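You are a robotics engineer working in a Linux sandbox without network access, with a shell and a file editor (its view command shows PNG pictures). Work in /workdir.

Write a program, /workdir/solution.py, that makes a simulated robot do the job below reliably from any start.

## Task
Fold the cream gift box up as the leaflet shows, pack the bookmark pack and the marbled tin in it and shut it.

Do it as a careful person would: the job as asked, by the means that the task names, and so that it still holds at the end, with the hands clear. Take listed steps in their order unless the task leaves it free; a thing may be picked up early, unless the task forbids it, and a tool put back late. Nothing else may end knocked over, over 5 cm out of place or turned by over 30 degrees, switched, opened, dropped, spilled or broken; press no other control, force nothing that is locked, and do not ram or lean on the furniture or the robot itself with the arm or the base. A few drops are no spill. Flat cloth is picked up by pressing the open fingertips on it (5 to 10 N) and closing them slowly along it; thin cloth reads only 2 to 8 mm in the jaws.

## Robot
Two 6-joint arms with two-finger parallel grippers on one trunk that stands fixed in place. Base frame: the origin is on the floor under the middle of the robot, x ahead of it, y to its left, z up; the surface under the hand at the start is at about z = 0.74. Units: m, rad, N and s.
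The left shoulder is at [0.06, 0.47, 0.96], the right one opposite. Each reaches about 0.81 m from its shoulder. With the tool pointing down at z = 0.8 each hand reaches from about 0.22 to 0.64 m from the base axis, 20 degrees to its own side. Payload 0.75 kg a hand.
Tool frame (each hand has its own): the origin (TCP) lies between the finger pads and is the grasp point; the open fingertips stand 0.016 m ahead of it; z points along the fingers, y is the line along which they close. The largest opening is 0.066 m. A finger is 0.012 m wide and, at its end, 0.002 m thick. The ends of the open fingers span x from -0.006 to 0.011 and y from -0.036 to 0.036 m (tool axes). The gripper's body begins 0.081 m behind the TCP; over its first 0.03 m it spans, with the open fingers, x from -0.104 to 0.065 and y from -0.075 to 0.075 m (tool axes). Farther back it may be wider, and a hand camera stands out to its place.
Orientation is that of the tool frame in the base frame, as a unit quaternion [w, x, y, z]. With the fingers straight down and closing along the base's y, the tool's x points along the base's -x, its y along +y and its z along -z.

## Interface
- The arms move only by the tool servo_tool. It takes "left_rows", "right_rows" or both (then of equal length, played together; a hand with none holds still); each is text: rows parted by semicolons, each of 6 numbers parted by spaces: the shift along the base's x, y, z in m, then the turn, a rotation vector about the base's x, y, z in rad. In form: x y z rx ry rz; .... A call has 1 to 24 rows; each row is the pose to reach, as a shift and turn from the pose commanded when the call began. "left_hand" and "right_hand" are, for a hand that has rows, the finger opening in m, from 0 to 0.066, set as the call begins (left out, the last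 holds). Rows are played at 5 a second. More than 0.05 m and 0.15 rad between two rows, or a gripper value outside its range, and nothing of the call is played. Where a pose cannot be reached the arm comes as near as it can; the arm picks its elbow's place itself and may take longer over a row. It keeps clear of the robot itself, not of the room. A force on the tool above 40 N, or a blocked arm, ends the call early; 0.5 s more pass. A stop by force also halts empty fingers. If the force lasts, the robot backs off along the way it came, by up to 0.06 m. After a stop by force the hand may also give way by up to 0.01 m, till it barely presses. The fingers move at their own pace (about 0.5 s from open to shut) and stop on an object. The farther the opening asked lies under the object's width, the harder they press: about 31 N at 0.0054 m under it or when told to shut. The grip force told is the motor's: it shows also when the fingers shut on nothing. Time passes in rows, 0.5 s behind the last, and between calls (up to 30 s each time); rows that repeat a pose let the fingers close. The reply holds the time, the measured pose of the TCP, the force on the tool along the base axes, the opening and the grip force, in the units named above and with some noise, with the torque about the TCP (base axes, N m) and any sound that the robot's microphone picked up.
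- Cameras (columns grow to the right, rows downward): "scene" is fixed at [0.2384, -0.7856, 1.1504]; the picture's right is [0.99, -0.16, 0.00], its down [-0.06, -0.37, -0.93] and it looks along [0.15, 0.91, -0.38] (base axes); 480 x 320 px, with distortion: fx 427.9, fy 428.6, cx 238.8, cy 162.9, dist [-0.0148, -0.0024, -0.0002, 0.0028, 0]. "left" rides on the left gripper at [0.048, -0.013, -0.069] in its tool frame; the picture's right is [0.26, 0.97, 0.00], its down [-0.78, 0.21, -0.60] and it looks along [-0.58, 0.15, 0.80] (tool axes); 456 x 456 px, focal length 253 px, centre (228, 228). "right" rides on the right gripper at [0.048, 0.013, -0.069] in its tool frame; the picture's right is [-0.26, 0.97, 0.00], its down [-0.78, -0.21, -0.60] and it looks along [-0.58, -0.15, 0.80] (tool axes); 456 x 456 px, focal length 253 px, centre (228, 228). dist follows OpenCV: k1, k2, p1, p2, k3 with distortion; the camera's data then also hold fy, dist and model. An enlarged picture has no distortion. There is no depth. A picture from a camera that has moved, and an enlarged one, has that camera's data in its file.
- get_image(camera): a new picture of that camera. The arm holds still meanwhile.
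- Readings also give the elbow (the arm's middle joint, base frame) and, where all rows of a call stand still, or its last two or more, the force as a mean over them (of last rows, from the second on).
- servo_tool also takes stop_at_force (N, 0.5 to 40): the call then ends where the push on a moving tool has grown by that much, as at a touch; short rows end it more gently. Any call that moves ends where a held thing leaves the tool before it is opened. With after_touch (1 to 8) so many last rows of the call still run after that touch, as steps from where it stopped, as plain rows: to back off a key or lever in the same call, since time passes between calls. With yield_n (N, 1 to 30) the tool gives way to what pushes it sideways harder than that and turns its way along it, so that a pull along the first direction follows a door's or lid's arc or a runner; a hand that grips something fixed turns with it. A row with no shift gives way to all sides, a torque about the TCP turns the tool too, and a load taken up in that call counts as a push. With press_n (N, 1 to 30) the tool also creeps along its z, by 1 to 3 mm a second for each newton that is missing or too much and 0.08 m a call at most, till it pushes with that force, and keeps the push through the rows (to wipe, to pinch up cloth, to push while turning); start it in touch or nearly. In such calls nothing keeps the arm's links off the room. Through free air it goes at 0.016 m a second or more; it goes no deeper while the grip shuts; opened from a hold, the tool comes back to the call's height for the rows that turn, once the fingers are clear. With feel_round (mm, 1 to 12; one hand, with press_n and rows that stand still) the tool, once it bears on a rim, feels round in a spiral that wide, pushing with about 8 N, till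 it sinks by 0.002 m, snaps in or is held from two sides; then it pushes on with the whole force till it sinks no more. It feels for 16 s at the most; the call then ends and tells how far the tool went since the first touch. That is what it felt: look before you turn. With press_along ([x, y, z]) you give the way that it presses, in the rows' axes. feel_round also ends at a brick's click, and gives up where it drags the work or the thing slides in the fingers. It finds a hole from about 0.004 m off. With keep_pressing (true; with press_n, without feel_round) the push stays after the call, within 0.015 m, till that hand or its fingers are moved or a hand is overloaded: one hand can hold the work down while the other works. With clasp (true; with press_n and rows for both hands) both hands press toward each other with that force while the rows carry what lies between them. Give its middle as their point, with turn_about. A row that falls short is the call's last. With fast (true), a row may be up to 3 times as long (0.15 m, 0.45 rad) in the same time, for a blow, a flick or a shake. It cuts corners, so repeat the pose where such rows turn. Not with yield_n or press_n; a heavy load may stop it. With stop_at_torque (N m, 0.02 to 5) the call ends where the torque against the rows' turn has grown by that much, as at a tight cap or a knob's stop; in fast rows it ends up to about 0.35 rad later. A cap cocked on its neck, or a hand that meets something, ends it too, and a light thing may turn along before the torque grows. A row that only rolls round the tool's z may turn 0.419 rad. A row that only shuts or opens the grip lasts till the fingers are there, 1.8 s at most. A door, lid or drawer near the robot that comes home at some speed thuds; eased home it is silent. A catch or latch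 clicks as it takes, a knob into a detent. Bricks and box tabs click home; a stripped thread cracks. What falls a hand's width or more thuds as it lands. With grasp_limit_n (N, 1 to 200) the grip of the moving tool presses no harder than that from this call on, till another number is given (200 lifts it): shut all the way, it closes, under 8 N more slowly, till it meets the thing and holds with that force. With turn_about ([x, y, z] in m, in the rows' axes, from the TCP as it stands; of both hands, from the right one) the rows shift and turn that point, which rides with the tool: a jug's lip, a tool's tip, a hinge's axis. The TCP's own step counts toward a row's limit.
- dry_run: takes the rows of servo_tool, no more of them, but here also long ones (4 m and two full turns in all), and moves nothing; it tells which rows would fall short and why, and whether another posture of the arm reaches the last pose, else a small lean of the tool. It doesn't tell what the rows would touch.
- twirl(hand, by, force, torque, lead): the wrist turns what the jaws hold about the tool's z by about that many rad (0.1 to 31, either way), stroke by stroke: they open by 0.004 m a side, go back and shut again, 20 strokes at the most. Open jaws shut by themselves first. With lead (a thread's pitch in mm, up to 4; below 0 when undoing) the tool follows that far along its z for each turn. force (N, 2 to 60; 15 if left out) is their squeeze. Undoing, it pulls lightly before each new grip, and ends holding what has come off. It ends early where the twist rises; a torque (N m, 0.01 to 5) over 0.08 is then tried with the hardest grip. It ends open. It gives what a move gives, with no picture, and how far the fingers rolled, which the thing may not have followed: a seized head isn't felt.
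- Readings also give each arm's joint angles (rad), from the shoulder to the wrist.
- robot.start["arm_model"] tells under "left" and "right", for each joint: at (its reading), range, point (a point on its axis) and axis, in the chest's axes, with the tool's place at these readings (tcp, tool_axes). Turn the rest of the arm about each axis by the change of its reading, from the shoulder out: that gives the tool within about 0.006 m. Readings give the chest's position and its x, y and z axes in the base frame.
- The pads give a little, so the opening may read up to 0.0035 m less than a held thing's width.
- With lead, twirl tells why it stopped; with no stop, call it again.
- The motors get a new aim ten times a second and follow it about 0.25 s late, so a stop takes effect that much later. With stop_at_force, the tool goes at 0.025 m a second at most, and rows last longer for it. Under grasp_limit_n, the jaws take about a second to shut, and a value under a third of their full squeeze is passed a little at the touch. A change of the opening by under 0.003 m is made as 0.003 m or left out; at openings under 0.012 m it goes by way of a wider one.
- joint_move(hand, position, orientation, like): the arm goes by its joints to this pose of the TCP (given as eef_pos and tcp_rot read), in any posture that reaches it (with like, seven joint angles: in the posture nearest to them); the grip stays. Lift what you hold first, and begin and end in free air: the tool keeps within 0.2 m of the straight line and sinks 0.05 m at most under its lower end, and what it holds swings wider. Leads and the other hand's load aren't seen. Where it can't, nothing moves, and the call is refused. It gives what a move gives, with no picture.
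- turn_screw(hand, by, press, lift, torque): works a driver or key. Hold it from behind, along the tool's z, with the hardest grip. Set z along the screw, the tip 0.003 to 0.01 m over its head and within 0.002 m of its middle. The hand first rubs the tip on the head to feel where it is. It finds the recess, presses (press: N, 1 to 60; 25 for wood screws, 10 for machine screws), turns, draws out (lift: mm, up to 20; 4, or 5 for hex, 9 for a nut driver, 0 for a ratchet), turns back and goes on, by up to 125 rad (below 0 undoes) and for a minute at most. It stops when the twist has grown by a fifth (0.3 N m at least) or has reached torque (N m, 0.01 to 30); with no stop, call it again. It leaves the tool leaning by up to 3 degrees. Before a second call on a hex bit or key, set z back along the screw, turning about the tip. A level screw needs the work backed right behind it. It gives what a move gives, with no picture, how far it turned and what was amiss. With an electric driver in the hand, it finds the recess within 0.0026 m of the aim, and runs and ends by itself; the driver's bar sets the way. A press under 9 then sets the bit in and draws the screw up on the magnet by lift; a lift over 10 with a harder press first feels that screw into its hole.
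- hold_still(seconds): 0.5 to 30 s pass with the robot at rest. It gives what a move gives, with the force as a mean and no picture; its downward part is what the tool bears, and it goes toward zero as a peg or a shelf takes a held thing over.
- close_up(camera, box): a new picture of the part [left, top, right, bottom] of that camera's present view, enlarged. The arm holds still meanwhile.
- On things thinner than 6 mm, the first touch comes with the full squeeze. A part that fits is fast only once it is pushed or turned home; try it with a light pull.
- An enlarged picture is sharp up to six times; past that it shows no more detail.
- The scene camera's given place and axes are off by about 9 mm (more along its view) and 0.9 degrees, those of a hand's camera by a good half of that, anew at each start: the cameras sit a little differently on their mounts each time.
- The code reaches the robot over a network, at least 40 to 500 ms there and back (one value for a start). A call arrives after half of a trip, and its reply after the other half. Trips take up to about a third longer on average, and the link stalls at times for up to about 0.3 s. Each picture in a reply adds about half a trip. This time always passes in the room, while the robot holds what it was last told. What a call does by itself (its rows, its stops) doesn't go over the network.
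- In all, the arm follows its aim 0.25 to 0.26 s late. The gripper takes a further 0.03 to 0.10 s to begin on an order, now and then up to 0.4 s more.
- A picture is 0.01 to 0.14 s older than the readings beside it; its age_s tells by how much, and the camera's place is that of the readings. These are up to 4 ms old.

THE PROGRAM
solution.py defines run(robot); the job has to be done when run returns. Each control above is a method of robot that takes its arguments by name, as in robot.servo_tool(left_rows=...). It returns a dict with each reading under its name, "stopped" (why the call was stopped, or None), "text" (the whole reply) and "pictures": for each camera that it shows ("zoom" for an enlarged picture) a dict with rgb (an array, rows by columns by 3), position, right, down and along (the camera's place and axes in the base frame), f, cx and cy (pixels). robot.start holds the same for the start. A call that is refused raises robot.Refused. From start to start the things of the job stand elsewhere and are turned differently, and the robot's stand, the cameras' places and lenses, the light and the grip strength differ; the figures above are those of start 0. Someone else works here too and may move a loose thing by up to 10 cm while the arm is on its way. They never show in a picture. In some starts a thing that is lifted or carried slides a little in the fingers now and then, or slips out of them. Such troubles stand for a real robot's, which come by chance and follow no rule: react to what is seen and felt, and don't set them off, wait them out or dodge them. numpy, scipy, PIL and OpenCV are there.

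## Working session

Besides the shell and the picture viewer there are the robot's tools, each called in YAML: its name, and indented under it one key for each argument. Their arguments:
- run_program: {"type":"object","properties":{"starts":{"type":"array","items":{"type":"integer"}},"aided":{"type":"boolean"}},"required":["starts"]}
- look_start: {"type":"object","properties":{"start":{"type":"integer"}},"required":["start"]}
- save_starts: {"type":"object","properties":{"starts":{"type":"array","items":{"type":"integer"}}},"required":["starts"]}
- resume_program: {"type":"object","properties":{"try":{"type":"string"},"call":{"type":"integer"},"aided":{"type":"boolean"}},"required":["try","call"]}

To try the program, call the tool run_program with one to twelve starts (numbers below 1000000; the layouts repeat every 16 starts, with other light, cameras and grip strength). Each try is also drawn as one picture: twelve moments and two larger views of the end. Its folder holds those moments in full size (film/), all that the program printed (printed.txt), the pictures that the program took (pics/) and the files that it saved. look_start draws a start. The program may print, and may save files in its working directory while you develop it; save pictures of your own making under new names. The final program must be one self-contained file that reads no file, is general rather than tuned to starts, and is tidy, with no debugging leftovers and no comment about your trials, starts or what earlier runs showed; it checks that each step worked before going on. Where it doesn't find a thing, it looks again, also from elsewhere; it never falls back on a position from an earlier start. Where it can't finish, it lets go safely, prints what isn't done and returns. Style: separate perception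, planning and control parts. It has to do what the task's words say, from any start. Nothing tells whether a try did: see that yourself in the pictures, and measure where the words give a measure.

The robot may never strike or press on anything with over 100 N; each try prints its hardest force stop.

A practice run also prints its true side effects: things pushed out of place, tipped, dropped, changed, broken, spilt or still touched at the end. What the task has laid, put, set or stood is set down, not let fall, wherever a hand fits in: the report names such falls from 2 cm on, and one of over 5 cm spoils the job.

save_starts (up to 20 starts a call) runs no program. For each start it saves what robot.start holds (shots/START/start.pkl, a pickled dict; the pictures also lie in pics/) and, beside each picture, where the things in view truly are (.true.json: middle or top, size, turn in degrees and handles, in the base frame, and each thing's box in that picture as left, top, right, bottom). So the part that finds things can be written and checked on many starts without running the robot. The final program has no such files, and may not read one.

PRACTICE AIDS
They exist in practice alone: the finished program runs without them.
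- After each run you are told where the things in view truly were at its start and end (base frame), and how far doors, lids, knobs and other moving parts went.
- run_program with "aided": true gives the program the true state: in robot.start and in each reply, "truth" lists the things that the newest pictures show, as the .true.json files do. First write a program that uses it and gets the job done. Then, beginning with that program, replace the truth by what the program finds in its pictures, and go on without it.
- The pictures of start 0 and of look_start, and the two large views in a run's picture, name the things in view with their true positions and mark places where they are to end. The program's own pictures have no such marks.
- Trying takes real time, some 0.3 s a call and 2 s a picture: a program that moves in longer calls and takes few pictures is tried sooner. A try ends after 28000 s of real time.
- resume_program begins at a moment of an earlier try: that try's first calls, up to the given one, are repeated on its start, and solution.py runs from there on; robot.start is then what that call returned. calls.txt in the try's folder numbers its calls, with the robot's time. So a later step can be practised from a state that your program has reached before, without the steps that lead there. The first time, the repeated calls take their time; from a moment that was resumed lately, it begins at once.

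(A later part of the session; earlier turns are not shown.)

```bash
cd /workdir; cat src/d_planning.py
```

```text
# ======================================================================================
# Planning: the hands' gestures, in the box's frame
# ======================================================================================

# One go at folding up a panel that stands at less than `below`: how far the hand rolls, how far
# from the crease its standing finger may be, how far it closes, how hard it pulls inward so that
# a flat panel's edge does not slip, and for how many seconds it then pinches the panel far over
# so that the fold sets.
Claw = namedtuple('Claw', 'below roll inset closing pull pinch', defaults=(0, 0))
SIDE_CLAWS = (Claw(8, 32, 24, 36, pull=4), Claw(25, 42, 24, 0), Claw(50, 46, 24, 0), Claw(81, 46, 36, 18.3, pinch=4))
WING_CLAWS = (Claw(12, 38, 24, 28, pull=5), Claw(20, 38, 24, 0), Claw(88, 46, 33, 0, pinch=4))
FLAP_CLAWS = (Claw(12, 38, 24, 28, pull=5), Claw(42, 46, 24, 35))
STRIP_CLAWS = (Claw(3.5, 32, 24, 40),)
# Roll, opening and press as a pinch is let go: little by little, since the fingers outrun the arm.
RELEASE = ((44, 17, 5), (41, 22.5, 4), (38, 27.5, 3), (33, 32.5, 3), (28, 38, 2))

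Site = namedtuple('Site', 'creases point outward length claws')
CLAW_SITES = {'far side': Site(('far side',), (HALF_WIDTH, 15), (1, 0), 47.2, SIDE_CLAWS),
              'near side': Site(('near side',), (-HALF_WIDTH, 0), (-1, 0), 47.2, SIDE_CLAWS),
              'strip': Site(('rim', 'inner'), (0, -117), (0, -1), 47.3, STRIP_CLAWS),
              'near wing': Site(('near wing',), (-WING_CREASE, 185), (-1, 0), 39, WING_CLAWS),
              'far wing': Site(('far wing',), (WING_CREASE, 185), (1, 0), 39, WING_CLAWS),
              'flap': Site(('flap',), (0, 236.5), (0, 1), FLAP, FLAP_CLAWS)}

Ear = namedtuple('Ear', 'hand x y closing lean')
EARS = {'near back ear': Ear('left', -1, 1, -1, (0, 0)), 'far back ear': Ear('left', 1, 1, -1, (0, 15)),
        'near front ear': Ear('right', -1, -1, 1, (0, 0)), 'far front ear': Ear('right', 1, -1, 1, (-8, -20))}

# Where and how one hand holds the box down while the other works.
Hold = namedtuple('Hold', 'hand point turn opening')
HOLD_FRONT_WALL = Hold('right', (0, -104, 5), hand_turn((-1, 0), (0, -42)), 60)
HOLD_BACK_WALL = Hold('left', (0, 106, 5), hand_turn((1, 0), (0, 40)), 60)
HOLD_BASE_FROM_BEHIND = Hold('left', (0, 5, 5), hand_turn((1, 0), (0, 38)), 30)
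HOLD_BASE_FROM_FRONT = Hold('right', (0, 4, 5), hand_turn((1, 0), (0, -30)), 60)
HOLD_RIM_LOW = Hold('right', (0, -56, 49), hand_turn((0, 1), (0, -50)), 0)
PRESS_LID = Hold('right', (0, -35, 51), hand_turn((-1, 0), (0, -20)), 60)


def pressing(hold, force=0.):
    return aim(hold.point, hold.turn, push=-force * UP)


def dragging(hold, spots, force, friction=.5):
    """Aims that press on a thing and overcome its friction on the table, from the second spot on."""
    ways = unit(np.diff(to_world(spots, hold.point)[:, 0], axis=0))
    return [aim(to_world(spot, hold.point)[0], frame_of(spot)[0] @ hold.turn, push=force * (friction * way - UP))
            for spot, way in zip(spots[1:], ways)]


def springback(peak):
    """The angle at which a crease comes to rest after it was folded to `peak`."""
    return max(0., .56 * (peak - 12))


def claw_aim(site, inset, roll, opening, height=0., press=0., pull=0.):
    """One finger stands on the card, `inset` from the crease. The other lies beyond the free
    edge, and lifts it as the hand rolls."""
    outward = np.array(site.outward)
    point = [*(site.point - inset * outward), height + 2.5 + 2 * sind(max(roll, 0))]
    return aim(point, hand_turn(abs(outward), -roll * outward), -outward.sum() * opening / 2,
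               [*(-pull * outward), -press])


def claw_opening(length, height, standing, roll):
    """The opening at which a rolled claw holds a panel whose edge began at `height`."""
    return standing * cosd(roll) + np.sqrt(max(length ** 2 - (height + standing * sind(roll)) ** 2, 0))


def ear_aim(ear, angle, height=30., outward=0., force=0.):
    """The fingers stand astride an ear that is turned in by `angle`."""
    along = np.array([-ear.x * sind(angle), ear.y * cosd(angle)])
    ahead = np.array([-ear.x * cosd(max(angle, 0)), -ear.y * sind(max(angle, 0))])
    point = np.array([ear.x * (HALF_WIDTH + outward), ear.y * EAR_CREASE]) + 42 * along
    return aim([*point, height], hand_turn(ear.closing * ahead, along * (along @ ear.lean)),
               push=[*(force * ahead), 0])


def strip_point(front, rim, inner, along, off=CARD / 2):
    """(y, z) of a point of the inner wall, `along` from its crease and `off` toward its outside."""
    total = front + rim + inner
    return np.array([-HALF_DEPTH, CARD / 2]) + (WALL * heading(180 - front) + RIM * heading(180 - front - rim)
                                                + along * heading(180 - total) + off * heading(270 - total))


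def strip_contact(front, rim, inner, along=32, off=3.4):
    """(y, z) of the fingertip that pushes the front wall up: at first with its flank under the
    inner wall's edge, later with its tip on that wall."""
    if front + rim + inner < 70:
        return strip_point(front, rim, inner, INNER) - 12 * heading(110) - 3 * heading(20)
    return strip_point(front, rim, inner, along, off)


FRONT_CREASES = ('front', 'rim', 'inner')
TABS, LOCKED = 2, (89.5, 80, 98)
# How the three creases come to rest, the farther they were folded.
FRONT_STATES = ((0, 8, 0), (15, 12, 2), (30, 15, 3), (45, 18, 5), (48, 30, 15), (50, 42, 30), (50, 53, 54), LOCKED)

# (y, z) and push of the shut fingertips as they get under the inner wall's edge and lift it.
SCOOP = (((-180, 2), (0, 0)), ((-168, 2), (0, 0)), ((-162.5, 2), (2, -1.5)), ((-161, 6), (4, 1)),
         ((-158.5, 13), (4, 1)), ((-155.5, 22), (4, 1)), ((-151.5, 31), (4, 1)))
# The way of the leading finger as it raises the front wall, folds the inner wall over the rim,
# and takes it down inside. The fingers open little by little, since they outrun the arm.
Fold = namedtuple('Fold', 'front rim inner along off lean opening push')
FOLD_OVER = ([Fold(front, 14 + front / 15, 10, 32, 3.4, 40, 0, (2, 0)) for front in (28, 36, 44)],
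             [Fold(52, 17.5, 10, 32, 3.4, 40, 13, (1.5, 0))],
             [Fold(60, 18, 10, 32, 3.4, 40, 24, (1.5, 0))],
             [Fold(68, 18.5, 10, 32, 3.4, 40, 34, (1.5, 0))],
             [Fold(78, 19, 10, 32, 3.4, 40, 44, (1.5, 0)), Fold(88, 20, 10, 32, 3.4, 40, 44, (1.5, 0))],
             [Fold(88, 30, 14, 32, 3.4, 34, 44, (1.5, -1)), Fold(88, 42, 14, 32, 3.4, 31.6, 44, (1.5, -1))],
             [Fold(86, 56, 17, 32, 3, 27, 44, (1, -3)), Fold(84, 70, 20, 33, 2.5, 22, 44, (0, -4))])
FOLD_DOWN = (Fold(85, 82, 22, 33, 2, 12, 44, (0, -4)), Fold(86, 90, 30, 33, 1.4, 0, 39, (0, -4)),
             Fold(89, 92, 58, 33, 1.4, -3, 27, (0, -3)))


def fold_aim(pose, front=0., rim=0., inner=0.):
    """The aim for a pose, where the creases already rest at the given angles."""
    pose = pose._replace(front=max(front, pose.front))
    if rim + inner > pose.rim + pose.inner:
        pose = pose._replace(rim=rim, inner=inner, lean=min(pose.lean, np.interp(rim + inner, (30, 90), (40, 22))))
    return midline_aim(strip_contact(*pose[:5]), -pose.lean, pose.opening / 2, pose.push)


def wall_aim(front, force=0.):
    """The trailing finger pushes the front wall from outside, and the leading one stays above it."""
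    point = np.array([-HALF_DEPTH, CARD / 2]) + 36 * heading(180 - front) + 2.5 * heading(270 - front)
    return midline_aim(point, -np.interp(front, (60, 85), (42, 30)), -22, force * heading(90 - front))


def lid_point(back, lid, along, off=0.):
    """(y, z) of a point of the lid, `along` from its crease and `off` toward its inside."""
    return (np.array([HALF_DEPTH, CARD / 2]) + WALL * heading(back) + along * heading(back + lid)
            + off * heading(back + lid + 90))


def midline_aim(point, lean, finger=0., push=(0, 0)):
    """An aim on the box's midline, given as (y, z), with the fingers closing along y."""
    return aim([0, *point], hand_turn((0, 1), (0, lean)), finger, [0, *push])


def wing_aim(back, lid, force=0.):
    """The fingers pinch the near wing, to lift the lid and the back wall by it."""
    turn = hand_turn((1, 0), (0, .6 * min(0, 62 - back - lid)))
    return aim([-WING_CREASE, *lid_point(back, lid, 92, 22)], turn, push=[0, *(force * heading(back + lid + 100))])


def lid_aim(back, lid, along, lean, force=0., gap=0.):
    """The leading finger pushes the lid from behind: at first with its flank on the lid's far
    edge, later with its tip. The other finger trails, to back up the back wall."""
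    slope = max(back + lid, 110 - lean)
    point = (lid_point(back, lid, LID + CARD / 2, -CARD / 2) - (LID + CARD / 2 - along) * heading(slope)
             + 2 * heading(slope - 90) + [gap, 0])
    return midline_aim(point, lean, -32, force * heading(back + lid + 90))


LID_CREASES = ('back', 'lid', 'flap')
# How these creases come to rest: before the lid was swung over, sprung open again, ajar, and shut.
LID_STATES = ((36, 0, 48), (42, 22, 50), (48, 45, 55), (75, 65, 70), (88, 78, 92), (88, 91, 90))

LEANING = 86  # the back wall, once the wings have hooked behind its ears
# The slope of the lid and the angle of its flap while the flap is tucked in behind the front wall.
TUCK_IN = ([(151, 87), (152, 95), (153, 100)], [(157, 101), (161, 101), (164, 100)], [(167, 98), (170, 95)])
LOW_LID = 159  # the slope from which on the flap reaches the rim
BEFORE_FLAP, BEFORE_RIM = midline_aim((-110, 120), -45), midline_aim((-95, 62), -40)


def lowering_aim(slope, force=3.5):
    """The leading finger presses on the lid, and the trailing one stands behind the back wall."""
    point = lid_point(LEANING, slope - LEANING, -54 / cosd(slope), -2)
    return midline_aim(point, 35, -32, force * heading(slope + 90))


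def flap_aim(slope, flap, gap=0., force=0.):
    """The shut fingertips push the flap toward the box, and stay clear of its free edge."""
    along, way = np.interp(slope, (156, 170), (26, 17)), slope + flap
    point = lid_point(LEANING, slope - LEANING, LID) + along * heading(way) + (gap + 1) * heading(way - 90)
    return midline_aim(point, -40, push=force * heading(way + 90))


# ======================================================================================
# Planning: where the box has to lie, and how things get there
# ======================================================================================

LOWEST_JOINTS = np.array([-2.5, -.3, .35, -2.85, .2, -2.9])
HIGHEST_JOINTS = np.array([2.5, 1.15, 2.9, 2.85, 2.1, 2.9])
BODY_FRONT, BODY_TOP = 168., 875.
REACH_OF_STANDING = TABLE + 300
SLIGHT_TURN = 4.
OVERHANG_MARGIN = 70.  # of table around the middle of the blank, so that a shove does not tip it off


def excess(amount):
    return np.maximum(amount, 0)


def strain(hand, aims, spots, ground=None, margin=0., body_margin=0.):
    """By about how many mm the aims, given in the frame of each spot, are out of reach or
    too near the robot's body or anything that stands."""
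    axes, origin = frame_of(np.atleast_2d(spots))
    total = np.zeros(len(origin))
    for goal in aims:
        tcp, turn = axes @ goal.tcp + origin, axes @ goal.turn
        joints = joints_for(hand, tcp, turn)
        beyond = np.maximum(joints - HIGHEST_JOINTS, LOWEST_JOINTS - joints)
        balls, radii = tcp[:, None] + HAND_BALLS[:, :3] @ np.swapaxes(turn, 1, 2), HAND_BALLS[:, 3]
        inside = np.minimum(BODY_FRONT - balls[..., 0], BODY_TOP - balls[..., 2]) + radii + body_margin
        if ground:
            low = balls[..., 2] < REACH_OF_STANDING
            inside = np.maximum(inside, np.where(low, radii - ground.clearance(balls), -99))
        total += excess(200 * beyond.max(1) + margin) + excess(inside.max(1) + margin)
    return total


class Station:
    """What a piece of work asks of the box's spot: reach for the hands, and table under them."""

    SPOTS = grid(range(340, 521, 10), range(-80, 241, 10), range(-20, 21, 5))

    def __init__(self, usual, aims, presses):
        self.usual, self.aims, self.presses = np.array(usual), aims, np.array(presses, float)

    def strain(self, spots, box, ground, margin=0.):
        spots = np.atleast_2d(spots)
        total = sum(strain(hand, [goal for name, goal in self.aims if name == hand], spots, ground, margin)
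                    for hand in HANDS)
        total += excess(margin + 8 - ground.support(to_world(spots, self.presses))).max(1)
        total += excess(margin + OVERHANG_MARGIN - ground.support(to_world(spots, BLANK_MIDDLE)))[:, 0]
        return total + excess(margin + 5 - ground.clearance(to_world(spots, box.corners()))).max(1)

    def suits(self, box, ground, margin=0.):
        near = abs(wrapped(box.spot[2])) < 25 and np.linalg.norm(box.spot[:2] - self.usual) < 150
        return near and self.strain(box.spot, box, ground, margin)[0] < 1

    def costs(self, box, ground):
        return 5 * self.strain(self.SPOTS, box, ground, 10) + 20 * self.strain(self.SPOTS, box, ground)


def best_spot(stations, box, ground):
    """A spot that suits the first of the stations, and as many of the next ones as can be."""
    spots, first = Station.SPOTS, stations[0]
    costs = first.costs(box, ground) + np.linalg.norm(spots[:, :2] - first.usual, axis=1) + 3 * abs(spots[:, 2])
    costs += 20 * (abs(wrapped(spots[:, 2] - box.spot[2])) > SLIGHT_TURN)
    later = np.zeros(len(spots))
    for station in stations[1:]:
        later = np.maximum(later, np.minimum(station.costs(box, ground), 80))
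        costs += later
    return spots[costs.argmin()]


def claw_station(usual, name):
    site = CLAW_SITES[name]
    stances = (14, -2.5, WIDE), (24, 25, 50), (site.claws[-1].inset, site.claws[-1].roll, 25)
    return Station(usual, [('left', claw_aim(site, *stance)) for stance in stances], [claw_aim(site, 14, 0, 0).tip])


def held_station(usual, hold, hand, aims):
    return Station(usual, [(hold.hand, pressing(hold))] + [(hand, goal) for goal in aims],
                   [np.add(hold.point, [side, 0, 0]) for side in (-30, 30)])


def ear_station(usual, hold, names):
    aims = [ear_aim(EARS[name], angle) for name in names for angle in range(0, 161, 20)]
    return held_station(usual, hold, EARS[names[0]].hand, aims)


BACK_EARS, FRONT_EARS = ('near back ear', 'far back ear'), ('near front ear', 'far front ear')
STATIONS = {
    'near side': claw_station((395, 120), 'near side'),
    'far side': claw_station((405, 120), 'far side'),
    'strip': claw_station((390, 120), 'strip'),
    'back ears': ear_station((390, 10), HOLD_FRONT_WALL, BACK_EARS),
    'front ears': ear_station((385, -5), HOLD_BACK_WALL, FRONT_EARS),
    'front': held_station((390, 40), HOLD_BASE_FROM_BEHIND, 'right',
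                          [midline_aim((-175, 5), -40), midline_aim((-63, 17), 5)]),
    'near wing': claw_station((400, 20), 'near wing'),
    'far wing': claw_station((400, 20), 'far wing'),
    'flap': claw_station((400, 20), 'flap'),
    'back': held_station((400, 20), HOLD_BASE_FROM_FRONT, 'left', [wing_aim(0, 0), wing_aim(80, 8)]),
    'pack': Station((390, 0), [('right', aim((x, 0, 8), hand_turn((1, 0), (0, lean))))
                               for x, lean in ((-33, 0), (32, -10))], [(-50, 0, 0), (50, 0, 0)]),
    'shut': held_station((400, 20), HOLD_RIM_LOW, 'left', [lid_aim(34, 0, 85, 42, gap=25), lowering_aim(180)])}


def route(start, shift, turn, pivot):
    """Spots along which a thing's point `pivot` shifts, and the thing turns about it."""
    parts = np.linspace(0, 1, 2 + int(max(np.linalg.norm(shift) / 15, abs(turn) / 3.5)))
    yaws = start[2] + turn * parts
    path = to_world(start, pivot)[0, :2] + np.outer(parts, shift)
    return np.c_[path - (about(2, yaws * DEG) @ pivot)[:, :2], yaws]


def crowding(box, spots, ground, others):
    """By how much the box lacks room at the spots, all told."""
    points = to_world(spots, box.corners())
    room = np.minimum(ground.clearance(points), points[..., 0] - BODY_FRONT + 30)
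    for other in others:
        room = np.minimum(room, np.linalg.norm(points[..., :2] - other.spot[:2], axis=2) - other.radius)
    return excess(15 - np.minimum(room.min(1), ground.support(to_world(spots, BLANK_MIDDLE))[:, 0] - 90)).sum()


def turning_place(box, turn, ground, others):
    """Where the middle of the blank has room to turn between the two hands, and which way round."""
    middle = to_world(box.spot, BLANK_MIDDLE)[0, :2]

    def cost(option):
        place, way = option
        spots = route(box.spot + np.r_[place - middle, 0], np.zeros(2), way, BLANK_MIDDLE)[::2]
        return crowding(box, spots, ground, others) + .5 * np.linalg.norm(place - [380, 30]) + .3 * abs(way)

    return min(itertools.product(grid(range(340, 481, 20), range(-30, 171, 20)), (turn, turn - 360 * np.sign(turn))), key=cost)


def stroke_worth(hold, spots, ground):
    """How many of the spots a hand can follow as it presses on a thing, and how easily."""
    strains = strain(hold.hand, [pressing(hold)], spots, ground, body_margin=15)
    tips = np.add(hold.point, np.outer([-.5, .5], hold.opening * hold.turn[:, 1]))
    strains += excess(10 - ground.support(to_world(spots, tips)).min(1))
    axes, origin = frame_of(spots)
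    joints = joints_for(hold.hand, axes @ pressing(hold).tcp + origin, axes @ hold.turn)
    strains[1:] += abs(np.diff(joints, axis=0)).max(1) > 1
    count = np.argmax(np.r_[strains, 1] > 0)
    return count, .5 * hold.turn[2, 2] ** 2 - joints[:max(count, 1), 1].max() - .1 * abs(joints[0, 5])


def one_handed_stroke(holds, spots, ground):
    """The hold that takes a thing farthest along the spots, and how far."""
    best = max(holds, key=lambda hold: stroke_worth(hold, spots, ground))
    return [best], stroke_worth(best, spots, ground)[0]


def two_handed_stroke(holds, spots, ground):
    """A hold for each hand, well apart so that they can turn the thing, and how far they take it."""
    rated = sorted(((stroke_worth(hold, spots, ground), hold) for hold in holds), key=lambda pair: pair[0])
    best_at = {(hold.hand, *hold.point[:2]): (worth, hold) for worth, hold in rated}
    options = [((0, 0), [])]
    for (left_worth, left), (right_worth, right) in itertools.product(best_at.values(), repeat=2):
        balls = [HAND_BALLS[:, :3] @ hold.turn.T + pressing(hold).tcp for hold in (left, right)]
        gaps = np.linalg.norm(balls[0][:, None] - balls[1], axis=2) - HAND_BALLS[:, 3] - HAND_BALLS[:, 3:]
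        if (left.hand, right.hand) == HANDS and gaps.min() > 45:
            apart = (to_world(spots, left.point) - to_world(spots, right.point))[:, 0]
            count = min(left_worth[0], right_worth[0], np.argmax(np.r_[apart[:, 1], 0] < 90))
            options.append(((count, left_worth[1] + right_worth[1] + np.linalg.norm(apart[0]) / 400), [left, right]))
    (count, _), pair = max(options, key=lambda option: option[0])
    return pair, count


def drag_holds(hands, points, opening, leans):
    return [Hold(hand, np.add(point, 3 * abs(sind(lean)) * UP), hand_turn(heading(way), lean * heading(way + 90)), opening)
            for hand, point, way, lean in itertools.product(hands, points, range(0, 360, 45), leans)]


def turning_holds(box):
    """The ways for two hands to press on the box, as far as it is folded."""
    if max(box.values[3:]) < 5:
        points = mirrored((60, -140), (115, -90), (115, 90), (60, 210)) + [(0, -30), (0, 140)]
        return drag_holds(HANDS, [(x, y, 3) for x, y in points], 16, (-35, -18, 0, 18))
    holds = [HOLD_FRONT_WALL] if box['front'] < 5 else [HOLD_BASE_FROM_FRONT]
    return holds + [Hold('left', (0, y, 3.5), hand_turn((1, 0), (0, lean)), 40)
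                    for y in (150, 190) for lean in (0, 15) if box['back'] < 5]


def shifting_holds(box):
    """The ways for one hand to press on the box: near its middle, else it would swing round."""
    if max(box.values[3:]) < 5:
        return drag_holds(HANDS, [(0, 50, 3)], 60, (-35, -18, 0, 18))
    return drag_holds(HANDS, [(0, 15, 3)], 44, (-12, 0, 12))


def box_stroke(box, goal, ground, others):
    """The holds and the spots for sliding the box toward `goal`. It turns under two hands only."""
    middle, end = (to_world(spot, BLANK_MIDDLE)[0, :2] for spot in (box.spot, goal))
    turn = wrapped(goal[2] - box.spot[2])
    if abs(turn) > SLIGHT_TURN:
        for place in (end, (end + middle) / 2, middle):
            spots = route(box.spot, place - middle, turn, BLANK_MIDDLE)
            holds, count = two_handed_stroke(turning_holds(box), spots, ground)
            if count == len(spots) and (abs(turn) < 20 or not crowding(box, spots[1:], ground, others)):
                return holds, spots[1:]
        place, turn = turning_place(box, turn, ground, others)
        if np.linalg.norm(place - middle) > 30:
            end = place
        else:
            spots = route(box.spot, place - middle, turn, BLANK_MIDDLE)
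            holds, count = two_handed_stroke(turning_holds(box), spots, ground)
            if count > 1:
                return holds, spots[1:count]
    spots = route(box.spot, end - middle, 0, BLANK_MIDDLE)
    holds, count = one_handed_stroke(shifting_holds(box), spots, ground)
    return holds, spots[1:count]


def item_stroke(item, goal, ground):
    spots = route(item.spot, goal[:2] - item.spot[:2], wrapped(goal[2] - item.spot[2]), np.zeros(3))
    holds, count = one_handed_stroke(drag_holds(['right'], [(0, 0, item.height + 1)], 24, (-20, 0, 20)), spots, ground)
    return holds, spots[1:count]


def is_in_the_way(item):
    """Whether an item lies where the blank or the hands need the room."""
    x, y, _ = to_world(item.spot, item.corners()).T
    return np.any((y > -188) & (y < 420) & (x < 600))


def is_in_box(item, box):
    return np.all(abs(to_local(box.spot, to_world(item.spot, [0, 0, 0])[0])[:2]) < [HALF_WIDTH, HALF_DEPTH])


def outline_in(box, item):
    return to_local(box.spot, to_world(item.spot, item.corners()))[:, :2]


def room_for(item, box, items):
    """The corners of the part of the box that an item may take. The first leaves room for the second."""
    first, second = items
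    low, high = INSIDE.copy()
    if item is first:
        high[0] -= second.width + 15
    else:
        low[0] = outline_in(box, first)[:, 0].max()
    return np.array([low, high])


def is_packed(item, box, items):
    low, high = room_for(item, box, items)
    outline = outline_in(box, item)
    return np.all(outline > low - 1) and np.all(outline < high + 1)


def parking_spot(item, ground, things):
    """A free spot for an item, to the right of the work and within easy reach."""
    spots = grid(range(300, 521, 15), range(-380, -244, 15), [0.])
    spots[:, 2] = item.spot[2] if item.is_round else min((-90, 90, -270, 270), key=lambda yaw: abs(yaw - item.spot[2]))
    paths = np.linspace(item.spot, spots, 12)
    room = np.minimum(ground.support(spots) - item.length / 2 - 10, ground.clearance(spots) - 100)
    for other in things:
        outline = to_world(other.spot, other.corners())[:, :2]
        gaps = np.linalg.norm(paths[..., None, :2] - outline, axis=3).min(2) - item.length / 2
        room = np.minimum(room, np.minimum(gaps[-1] - 45, gaps[3:].min(0)))
    return spots[np.argmin(10 * excess(-room) + np.linalg.norm(spots[:, :2] - [400, -290], axis=1))]


def packing_moves(item, box, place, ground, things):
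    """The aim at which the right hand takes an item, in the item's frame; the one at which it sets
    it down at `place`, in the box's frame; and the item's yaw there. None if it cannot be taken."""
    def grip(point, way, lean, spot):
        """An aim, how awkward it is, and the wrist's roll there."""
        goal = aim(point + (4 + 5 * abs(sind(lean))) * UP, hand_turn(heading(way), lean * heading(way + 90)))
        placed = goal.at(spot)
        balls = np.vstack([(0, 36, 6, 6), (0, -36, 6, 6), HAND_BALLS[4:] + [0, 0, 0, 5]])
        room = np.min([thing.distances(balls[:, :3] @ placed.turn.T + placed.tcp) for thing in things], 0) - balls[:, 3]
        cost = excess(-room.min()) + strain('right', [goal], spot, ground, 4)[0]
        return goal, way, cost, joints_for('right', placed.tcp, placed.turn)[5]

    options = []
    for lean in range(-25, 26, 5):
        takes = [grip(item.level * UP, way, lean, item.spot) for way in range(0, 360, 20 if item.is_round else 180)]
        puts = [grip(np.r_[place, CARD], way, lean, box.spot) for way in range(0, 360, 90 if item.is_round else 180)]
        for (take, way, cost, roll), (put, end_way, end_cost, end_roll) in itertools.product(takes, puts):
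            effort = .05 * abs(lean) + .3 * abs(roll - end_roll)
            options.append((cost + end_cost + effort, cost + end_cost, take, put, end_way - way))
    _, cost, take, put, yaw = min(options, key=lambda option: option[0])
    return (take, put, yaw) if cost < 6 else None


SEARCH_PLACES = ((300, 220), (520, 220), (420, 380), (420, 20))
SLANTS = np.array([row for row in grid(range(0, 61, 12), range(0, 360, 30), range(0, 360, 30)) if row[0] or not row[1]])
SIGHTS = np.array([hand_turn(heading(roll), slant * heading(way)) for slant, way, roll in SLANTS])
CAMERA_PLACE = np.array([48., 0., -69.])  # in the tool frame


def viewpoints(hand, target, distances, count, floor, ground, other_arm, near=None, slant=0.):
    """Aims from which a hand's camera sees `target`, above its fingers in the picture: first one
    at about that `slant` and close to the aim `near`, then ones that differ most."""
    sights, slants = np.tile(SIGHTS, (len(distances), 1, 1)), np.tile(SLANTS[:, 0], len(distances))
    ranges = np.repeat(distances, len(SIGHTS))
    eyes, turns = target - ranges[:, None] * sights[..., 2], sights @ about(1, 20 * DEG)
    tcps = eyes - turns @ CAMERA_PLACE
    joints = joints_for(hand, tcps, turns)
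    balls, radii = tcps[:, None] + HAND_BALLS[:, :3] @ np.swapaxes(turns, 1, 2), HAND_BALLS[:, 3]
    x, y, z = np.moveaxis(balls, -1, 0)
    side = np.sign(SHOULDER[hand][1])
    aside = ground.clearance(balls) - 15 if ground else np.minimum(600 - x, max(330, side * target[1] + 120) - side * y)
    centres, sizes = other_arm
    apart = np.min(np.linalg.norm(balls[:, :, None] - centres, axis=3) - sizes, 2)
    room = np.min([z - floor, np.maximum(x - BODY_FRONT, z - BODY_TOP) - 20, aside, apart - 45, side * y + 190], 0) - radii
    usable = (room.min(1) > 0) & np.all((joints > LOWEST_JOINTS + [0, 0, .4, .9, .25, .3])
                                        & (joints < HIGHEST_JOINTS - [0, .05, 0, .9, .05, .3]), 1)
    if not usable.any():
        raise Trouble('the %s hand has no view of the work' % hand)
    along = np.clip(np.einsum('nkd,nd->nk', centres - eyes[:, None], sights[..., 2]), 0, ranges[:, None])
    beside = np.linalg.norm(eyes[:, None] + along[..., None] * sights[:, None, :, 2] - centres, axis=2) - sizes
    costs = abs(slants - slant) * (1 + 2 * (slants < slant)) + .1 * abs(ranges - distances[0]) + excess(50 - beside.min(1)) + 1e6 * ~usable
    weights = [3, 2, 2, 1.2, 1.5, .6]
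    usual = joints * [1, 1, 1, 1, 1, 0] if near is None else joints_for(hand, near.tcp, near.turn)
    chosen = [np.argmin(costs + 15 * np.linalg.norm((joints - usual) * weights, axis=1))]
    gaps = np.where(costs < costs.min() + 45, np.inf, -1)
    while len(chosen) < count:
        gaps = np.minimum(gaps, np.linalg.norm((joints - joints[chosen[-1]]) * weights, axis=1))
        chosen.append(gaps.argmax())
    return [aim_of_tool(tcps[k], turns[k]) for k in chosen[:1] + sorted(chosen[1:], key=lambda k: joints[k, 5])]


def parked(hand):
    return aim((330, 270 * np.sign(SHOULDER[hand][1]), TABLE + 200), hand_turn((0, 1)))
```

```bash
cd /workdir; cat src/i_job.py src/g_skills.py
```

```text
# ======================================================================================
# The job
# ======================================================================================

class Job(Packer):
    """The steps of the job. Each begins by looking, so that it can be taken again."""

    def steps(self):
        return [('find the things', self.survey),
                ('make room', self.make_room),
                ('lay the blank ready', self.lay_ready),
                ('fold the sides up', self.fold_sides),
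                ('crease the inner wall', self.crease_strip),
                ('turn the back ears in', self.turn_back_ears),
                ('turn the front ears in', self.turn_front_ears),
                ('lock the front wall', self.lock_front),
                ('fold the wings and the flap up', self.fold_lid),
                ('raise the back wall', self.fold_back),
                *(('pack the ' + item.name, functools.partial(self.pack_item, item)) for item in self.watch.items),
                ('shut the box', self.shut)]

    def survey(self):
        watch = self.watch
        watch.search_blank()
        watch.calibration.spots.append(self.box.spot)
        for hand in HANDS:
            if self.calibrate(hand, 5) < 2:
                raise Trouble('the blank does not show')
            watch.survey += self.scan(hand)
        for item in watch.items:
            if not watch.search_item(item, watch.survey[-8:]):
                self.find(item)
        watch.map_table()

    def make_room(self):
        for item in sorted(self.watch.items, key=lambda item: item.spot[1]):
            if item.doubts[0] >= TOUCHED[0]:
                self.find(item)
            if is_in_the_way(item):
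                self.clear_away(item)

    def lay_ready(self):
        self.bring('near side')
        self.watch.calibration.spots.append(self.box.spot)
        for hand in HANDS[::-1]:
            self.calibrate(hand, 3)

    def fold_sides(self):
        for name in ('near side', 'far side'):
            self.fold_up(name)

    def crease_strip(self):
        self.fold_up('strip')

    def turn_back_ears(self):
        self.bring('back ears')
        self.turn_ears(BACK_EARS, HOLD_FRONT_WALL, 166, 80)

    def turn_front_ears(self):
        self.bring('front ears')
        self.turn_ears(FRONT_EARS, HOLD_BACK_WALL, 153, 78)

    def lock_front(self):
        if not self.front_stands():
            self.motion.clicks = 0
        if not self.tabs_are_home():
            self.bring('front')
            self.roll_front()
            self.pinch_tabs_home()
            if not (self.tabs_are_home() and self.front_stands()):
                raise Trouble('the tabs have not clicked home')

    def fold_lid(self):
        for name in ('near wing', 'far wing', 'flap'):
            self.fold_up(name)

    def fold_back(self):
        self.bring('back')
        self.raise_back()
        self.inspect('left', self.box, (0, 80, 25), ['back'])

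    def pack_item(self, item):
        self.bring('pack')
        self.park('left')
        if not self.is_packed(item):
            self.pack(item)
            if not self.is_packed(item):
                raise Trouble('the %s does not lie right' % item.name)

    def shut(self):
        gap = self.lid_gap()
        if gap > 11:
            self.bring('shut')
            self.approach('right', pressing(HOLD_RIM_LOW).raised(45) if gap > 35 else BEFORE_FLAP, creases=['back'])
            if gap > 35:
                self.swing_lid()
            else:
                self.catch_lid(180 - gap)
            if 180 - gap < LOW_LID:
                self.tuck_flap()
            self.press_lid_home()
            gap = self.lid_gap()
        if 1.5 < gap <= 11:
            self.press(PRESS_LID, 6)
            gap = self.lid_gap()
        if gap > 5:
            raise Trouble('the lid does not stay shut')

    def recover(self):
        """Gets both hands clear of the work."""
        for hand in HANDS:
            self.motion.back_out(hand, self.floor)
        for hand in HANDS:
            self.motion.unflip(hand)
            self.park(hand)

    def take(self, step, tries=6):
        """Tells whether the step was done."""
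        for attempt in range(tries):
            try:
                if attempt:
                    self.recover()
                step()
                return True
            except Trouble as trouble:
                print('Trouble:', trouble)
        return False


def run(robot):
    job = Job(robot)
    steps = job.steps()
    while steps and job.take(steps[0][1]):
        steps.pop(0)
    job.take(job.recover)
    print('Not done: ' + ', '.join(name for name, _ in steps) if steps else 'The box is folded, packed and shut.')
# ======================================================================================
# Skills
# ======================================================================================

# Which way each joint turns as a hand arrives at its viewpoints, so that its friction shows.
ARRIVALS = np.array([(1, 1, 1, 1, 1, 1), (-1, -1, -1, -1, -1, -1), (1, -1, 1, -1, 1, -1), (-1, 1, -1, 1, -1, 1)])
HOVER = 70.
CLEARANCE = 75.  # of the fingertips over the table while they carry an item


class Worker:
    """Gets the hands about, looks at things, and slides them over the table."""

    def __init__(self, robot):
        self.motion = Motion(robot)
        self.watch = Watch(self.motion)
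        self.arms, self.box = self.motion.arms, self.watch.box

    @property
    def floor(self):
        """The height above which a hand is clear of all the things."""
        return TABLE + max(self.box.corners()[:, 2].max() + 22, 60)

    def travel(self, hand, goal, opening=WIDE):
        self.motion.travel(hand, goal, self.floor, opening)

    def trace(self, hand, aims, opening=None, thing=None, **settings):
        """Moves a hand through aims that are given in the frame of the box, or of `thing`."""
        thing = thing or self.box
        thing.doubts[:3] = np.maximum(thing.doubts[:3], TOUCHED)
        self.motion.move({hand: [goal.at(thing.spot) for goal in aims]}, {hand: opening}, **settings)

    def park(self, hand):
        if np.linalg.norm(self.arms[hand].goal.tip - parked(hand).tip) > 5:
            self.travel(hand, parked(hand))

    def viewpoints(self, hand, target, distances, count, near=None, slant=0.):
        return viewpoints(hand, target, distances, count, self.floor, self.watch.ground,
                          self.arms[OTHER_HAND[hand]].balls(), near, slant)

    def calibrate(self, hand, count):
        """Looks at the flat blank from several sides. Tells how many of the pictures showed it."""
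        self.park(OTHER_HAND[hand])
        sightings = 0
        goals = self.viewpoints(hand, to_world(self.box.spot, BLANK_MIDDLE)[0], (340, 260, 480), count)
        for goal, signs in zip(goals, itertools.cycle(ARRIVALS)):
            self.motion.travel(hand, goal, self.floor + 50, WIDE, signs)
            sightings += self.watch.sight_blank(self.watch.shoot(hand))
        return sightings

    def scan(self, hand, places=((300, 220), (520, 220))):
        """Pictures of places on the table, to a hand's own side."""
        side, shots = np.sign(SHOULDER[hand][1]), []
        self.park(OTHER_HAND[hand])
        for x, y in places:
            goal, = self.viewpoints(hand, np.array([x, side * y, TABLE]), (380, 450), 1)
            self.travel(hand, goal)
            shots.append(self.watch.shoot(hand))
        return shots

    def inspect(self, hand, thing, target=(0, 0, 0), creases=(), guesses=({},), slant=0.):
        """Finds a thing from a distance, from as many viewpoints as it takes to see it and to
        make out the angles of `creases`."""
        goals = self.viewpoints(hand, to_world(thing.spot, target)[0], (280, 340, 420), 4, self.arms[hand].goal, slant)
        for k, goal in enumerate(goals):
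            self.travel(hand, goal)
            searches = (NEAR, MOVED, LOST) if k and thing.creases else (NEAR, MOVED)
            if self.watch.look(hand, thing, searches, guesses=guesses) and all(map(thing.is_sure_of, creases)):
                return
        raise Trouble('the %s cannot be made out' % thing.name)

    def approach(self, hand, hover, opening=WIDE, thing=None, creases=()):
        """Brings a hand to an aim over the box, or over `thing`, and looks how that lies."""
        thing = thing or self.box
        goal = hover.at(thing.spot)
        if not self.arms[OTHER_HAND[hand]].goal.force.any():
            self.park(OTHER_HAND[hand])
        self.travel(hand, goal, opening)
        seen = self.watch.look(hand, thing) and all(map(thing.is_sure_of, creases))
        if not seen:
            self.inspect(hand, thing, hover.tip * [.7, .7, 0], creases)
        if np.linalg.norm(hover.at(thing.spot).tip - goal.tip) > 25:
            raise Trouble('the %s has moved' % thing.name)
        if not seen:
            self.travel(hand, hover.at(thing.spot), opening)

    def hold_down(self, hold, force=12.):
        self.travel(hold.hand, pressing(hold).raised(12).at(self.box.spot), hold.opening)
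        self.press_on(hold, force)

    def press_on(self, hold, force=12.):
        self.trace(hold.hand, [pressing(hold).raised(5), pressing(hold), pressing(hold, force / 2), pressing(hold, force)])

    def let_go(self, hand):
        self.motion.rise(hand, self.floor - TABLE)

    def slide(self, thing, next_stroke, has_arrived):
        """Presses on a thing and slides it, stroke by stroke."""
        for _ in range(9):
            if has_arrived():
                return
            holds, spots = next_stroke()
            if not len(spots):
                raise Trouble('no hand can slide the %s' % thing.name)
            first = holds[0]
            self.approach(first.hand, pressing(first).raised(HOVER), thing=thing)
            for hold in holds[1:]:
                self.travel(hold.hand, pressing(hold).raised(HOVER).at(thing.spot))
            self._stroke(thing, holds, spots)
            if not self.watch.look(first.hand, thing):
                self.park(OTHER_HAND[first.hand])
                self.inspect(first.hand, thing)
            for hold in holds[1:]:
                self.park(hold.hand)
        raise Trouble('the %s does not slide' % thing.name)

    def bring(self, name):
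        """Slides the box to where the next piece of work can be done. Tells whether it had to."""
        box, ground = self.box, self.watch.ground
        stations = list(STATIONS.values())[list(STATIONS).index(name):]
        if stations[0].suits(box, ground):
            return False
        goal = best_spot(stations[:5], box, ground)
        at_goal = lambda: np.linalg.norm(goal[:2] - box.spot[:2]) < 8 and abs(wrapped(goal[2] - box.spot[2])) <= SLIGHT_TURN
        if at_goal():
            return False
        self.slide(box, lambda: box_stroke(box, goal, ground, self.watch.others(box)),
                   lambda: at_goal() or stations[0].suits(box, ground, 6))
        return True

    def _stroke(self, thing, holds, spots):
        force = 5. if thing is self.box else 7.
        over = lambda spot, stages: {hold.hand: [pressing(hold, press).raised(height).at(spot) for height, press in stages]
                                     for hold in holds}
        self.motion.move(over(thing.spot, [(7, 0), (0, 0), (0, force)]), {hold.hand: hold.opening for hold in holds}, step=25)
        thing.doubts[:3] = TOUCHED
        paths = {hold.hand: dragging(hold, np.vstack([thing.spot, spots]), force) for hold in holds}
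        self.motion.move(paths, step=22, turn_step=4, lead=.8)
        self.motion.move({hand: path[-1:] for hand, path in paths.items()}, hold=1, lead=0)
        thing.values[:3] = spots[-1]
        self.motion.move(over(spots[-1], [(0, 0), (12, 0)]))
        self.motion.move(over(spots[-1], [(HOVER + 30, 0)]), {hold.hand: WIDE for hold in holds})
```

```bash
cd /workdir; python3 tools/claw2.py 'runs/073_*' 2>&1 | head -80; cat tools/lg.sh; tools/lg.sh 073_start79 50 80 220
```

```text
#!/bin/bash
# lg.sh run from to [width]
awk -v a=$2 -v b=$3 '{n=($1=="LOOK"||$1=="STOP"||$1=="REACH"||$1=="SIGHT")?$2:$1; if(n+0>=a&&n+0<=b&&$1!="REACH")print}' /workdir/runs/$1/log.txt | sed 's/  */ /g; s/\[ /[/g; s/ \]/]/g; s/^ //; s/ at / /g; s/ miss / m/g; s/hand out of reach, approached as far as the arm can/OOR/' | cut -c1-${4:-150}
50 t89 R n3 [111.9 -208.6 199.1] m[-0.8 0.4 -0.9] w66.0 F[0. 1. 4.] g0 | 
51 t91 L n4 [-59.1 208.7 96.8] m[0.9 -1.3 1.8] w66.0 F[-7. 3. 2.] g0 | 
52 t92 L n3 [-60.4 209.1 74.5] m[-0.4 -0.9 1.5] w66.0 F[1. 0. 4.] g0 | 
LOOK 53 l box ok=1 q=0.84 n=79 tries=1 cpu0.3 spot [318.8 -32.8 -25.6] d[-0.2 0.1 0.1] bias [0. -0. 0.9] err [0.7 2.8 0.]
54 t94 R n4 [60.1 -140.5 93.7] m[0.1 -0.5 -2.2] w66.0 F[0. 2. 3.] g0 | 
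55 t96 R n3 [61.1 -139.8 72.5] m[1.1 0.2 -1.4] w66.0 F[-0. 1. 5.] g0 | 
56 t97 L n5 [-60.8 208.7 3.8] m[-0.8 -1.3 0.8] w15.8 F[0. 0. 3.] g0 R n5 [60.5 -139.7 4.] m[0.5 0.3 0.1] w15.8 F[-1. -1. 9.] g0 | 
57 t99 L n13 [-71.6 224.2 5.7] m[83.8 -125.8 2.7] w15.8 F[-7. 3. 3.] g0 R n13 [65.9 -116.1 4.] m[-38.2 -202.4 0.] w15.5 F[2. 8. -2.] g0 | 
STOP 57 row 4 (right hand): 40 N (the readings are from after the stop); 
58 t100 L n1 [-74.4 224.5 5.6] m[-2.8 0.3 -4.1] w15.8 F[3. -1. -5.] g0 | 
59 t102 L n6 [-73.1 223.8 50.7] m[-1.1 -0.5 -3.9] w30.0 F[0. -0. -6.] g0 | 
60 t103 L n2 [-73.1 223.6 63.2] m[-1.1 -0.7 -3.5] w30.0 F[-0. -0. -6.] g0 | 
61 t104 R n1 [65.9 -121.4 6.4] m[-0. -5.3 -1.5] w15.5 F[2. 8. -7.] g0 | 
62 t106 R n6 [56.9 -131.5 49.1] m[0.2 -5.2 -1.7] w29.7 F[1. 8. -6.] g0 | 
63 t108 R n2 [55.6 -132.1 61.2] m[-1.1 -5.8 -1.7] w29.7 F[1. -1. -7.] g0 | 
64 t109 L n4 [-119.2 277.1 223.7] m[1.7 -0.8 1.7] w66.0 F[8. -1. 0.] g0 | 
65 t111 L n3 [-123.3 277.5 194.5] m[-2.4 -0.3 -5.5] w66.0 F[-0. -0. 4.] g0 | 
66 t113 R n5 [110.2 -213.3 217.8] m[-2.5 -4.2 -4.2] w65.7 F[0. 0. -4.] g0 | 
67 t114 R n3 [110.2 -214. 195.3] m[-2.5 -4.9 -4.7] w65.7 F[-1. 1. 5.] g0 | 
68 t116 L n4 [-60.5 207.9 95.6] m[-0.5 -2.1 0.6] w66.0 F[-7. 2. 2.] g0 | 
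69 t118 L n3 [-60.7 207.9 73.] m[-0.7 -2.1 0.] w66.0 F[1. 1. 4.] g0 | 
LOOK 70 l box ok=1 q=0.79 n=69 tries=1 cpu0.2 spot [324.6 -17. -22.5] d[5.8 15.8 3.1] bias [-0.4 -1.2 0.4] err [0.1 0.9 -0.]
71 t120 R n4 [60.6 -142.4 96.1] m[0.6 -2.4 0.1] w65.7 F[-1. 2. 4.] g0 | 
72 t121 R n3 [61.4 -142.1 74.4] m[1.4 -2.1 0.5] w65.7 F[1. 2. 4.] g0 | 
73 t123 L n5 [-59.5 209.9 3.4] m[0.5 -0.1 0.4] w15.8 F[1. -1. 5.] g0 R n5 [60.7 -142.2 4.1] m[0.7 -2.2 0.1] w16.2 F[0. 1. 4.] g0 | 
74 t125 L n13 [-66.4 223.7 5.] m[69.1 -117.4 2.] w15.8 F[-8. 2. 3.] g0 R n13 [65.6 -122.3 4.] m[-43.8 -186. 0.1] w15.8 F[2. 11. -1.] g0 | 
STOP 74 row 5 (right hand): 40 N (the readings are from after the stop); 
75 t126 L n1 [-68.8 224.1 5.2] m[-2.3 0.4 -3.8] w15.8 F[7. -2. -5.] g0 | 
76 t128 L n5 [-67.9 223.4 50.2] m[-1.4 -0.5 -3.9] w29.7 F[-0. 1. -7.] g0 | 
77 t129 L n2 [-67.9 223.6 62.3] m[-1.4 -0.4 -3.7] w29.7 F[1. -1. -6.] g0 | 
78 t130 R n1 [65. -127.1 6.6] m[-0.5 -4.8 -1.4] w16.2 F[2. 8. -7.] g0 | 
79 t132 R n6 [54.7 -137. 49.5] m[-1.4 -4.7 -1.4] w30.4 F[3. 8. -6.] g0 | 
80 t133 R n2 [53.4 -136.8 61.4] m[-2.7 -4.6 -1.5] w30.4 F[1. -0. -7.] g0 | 
```

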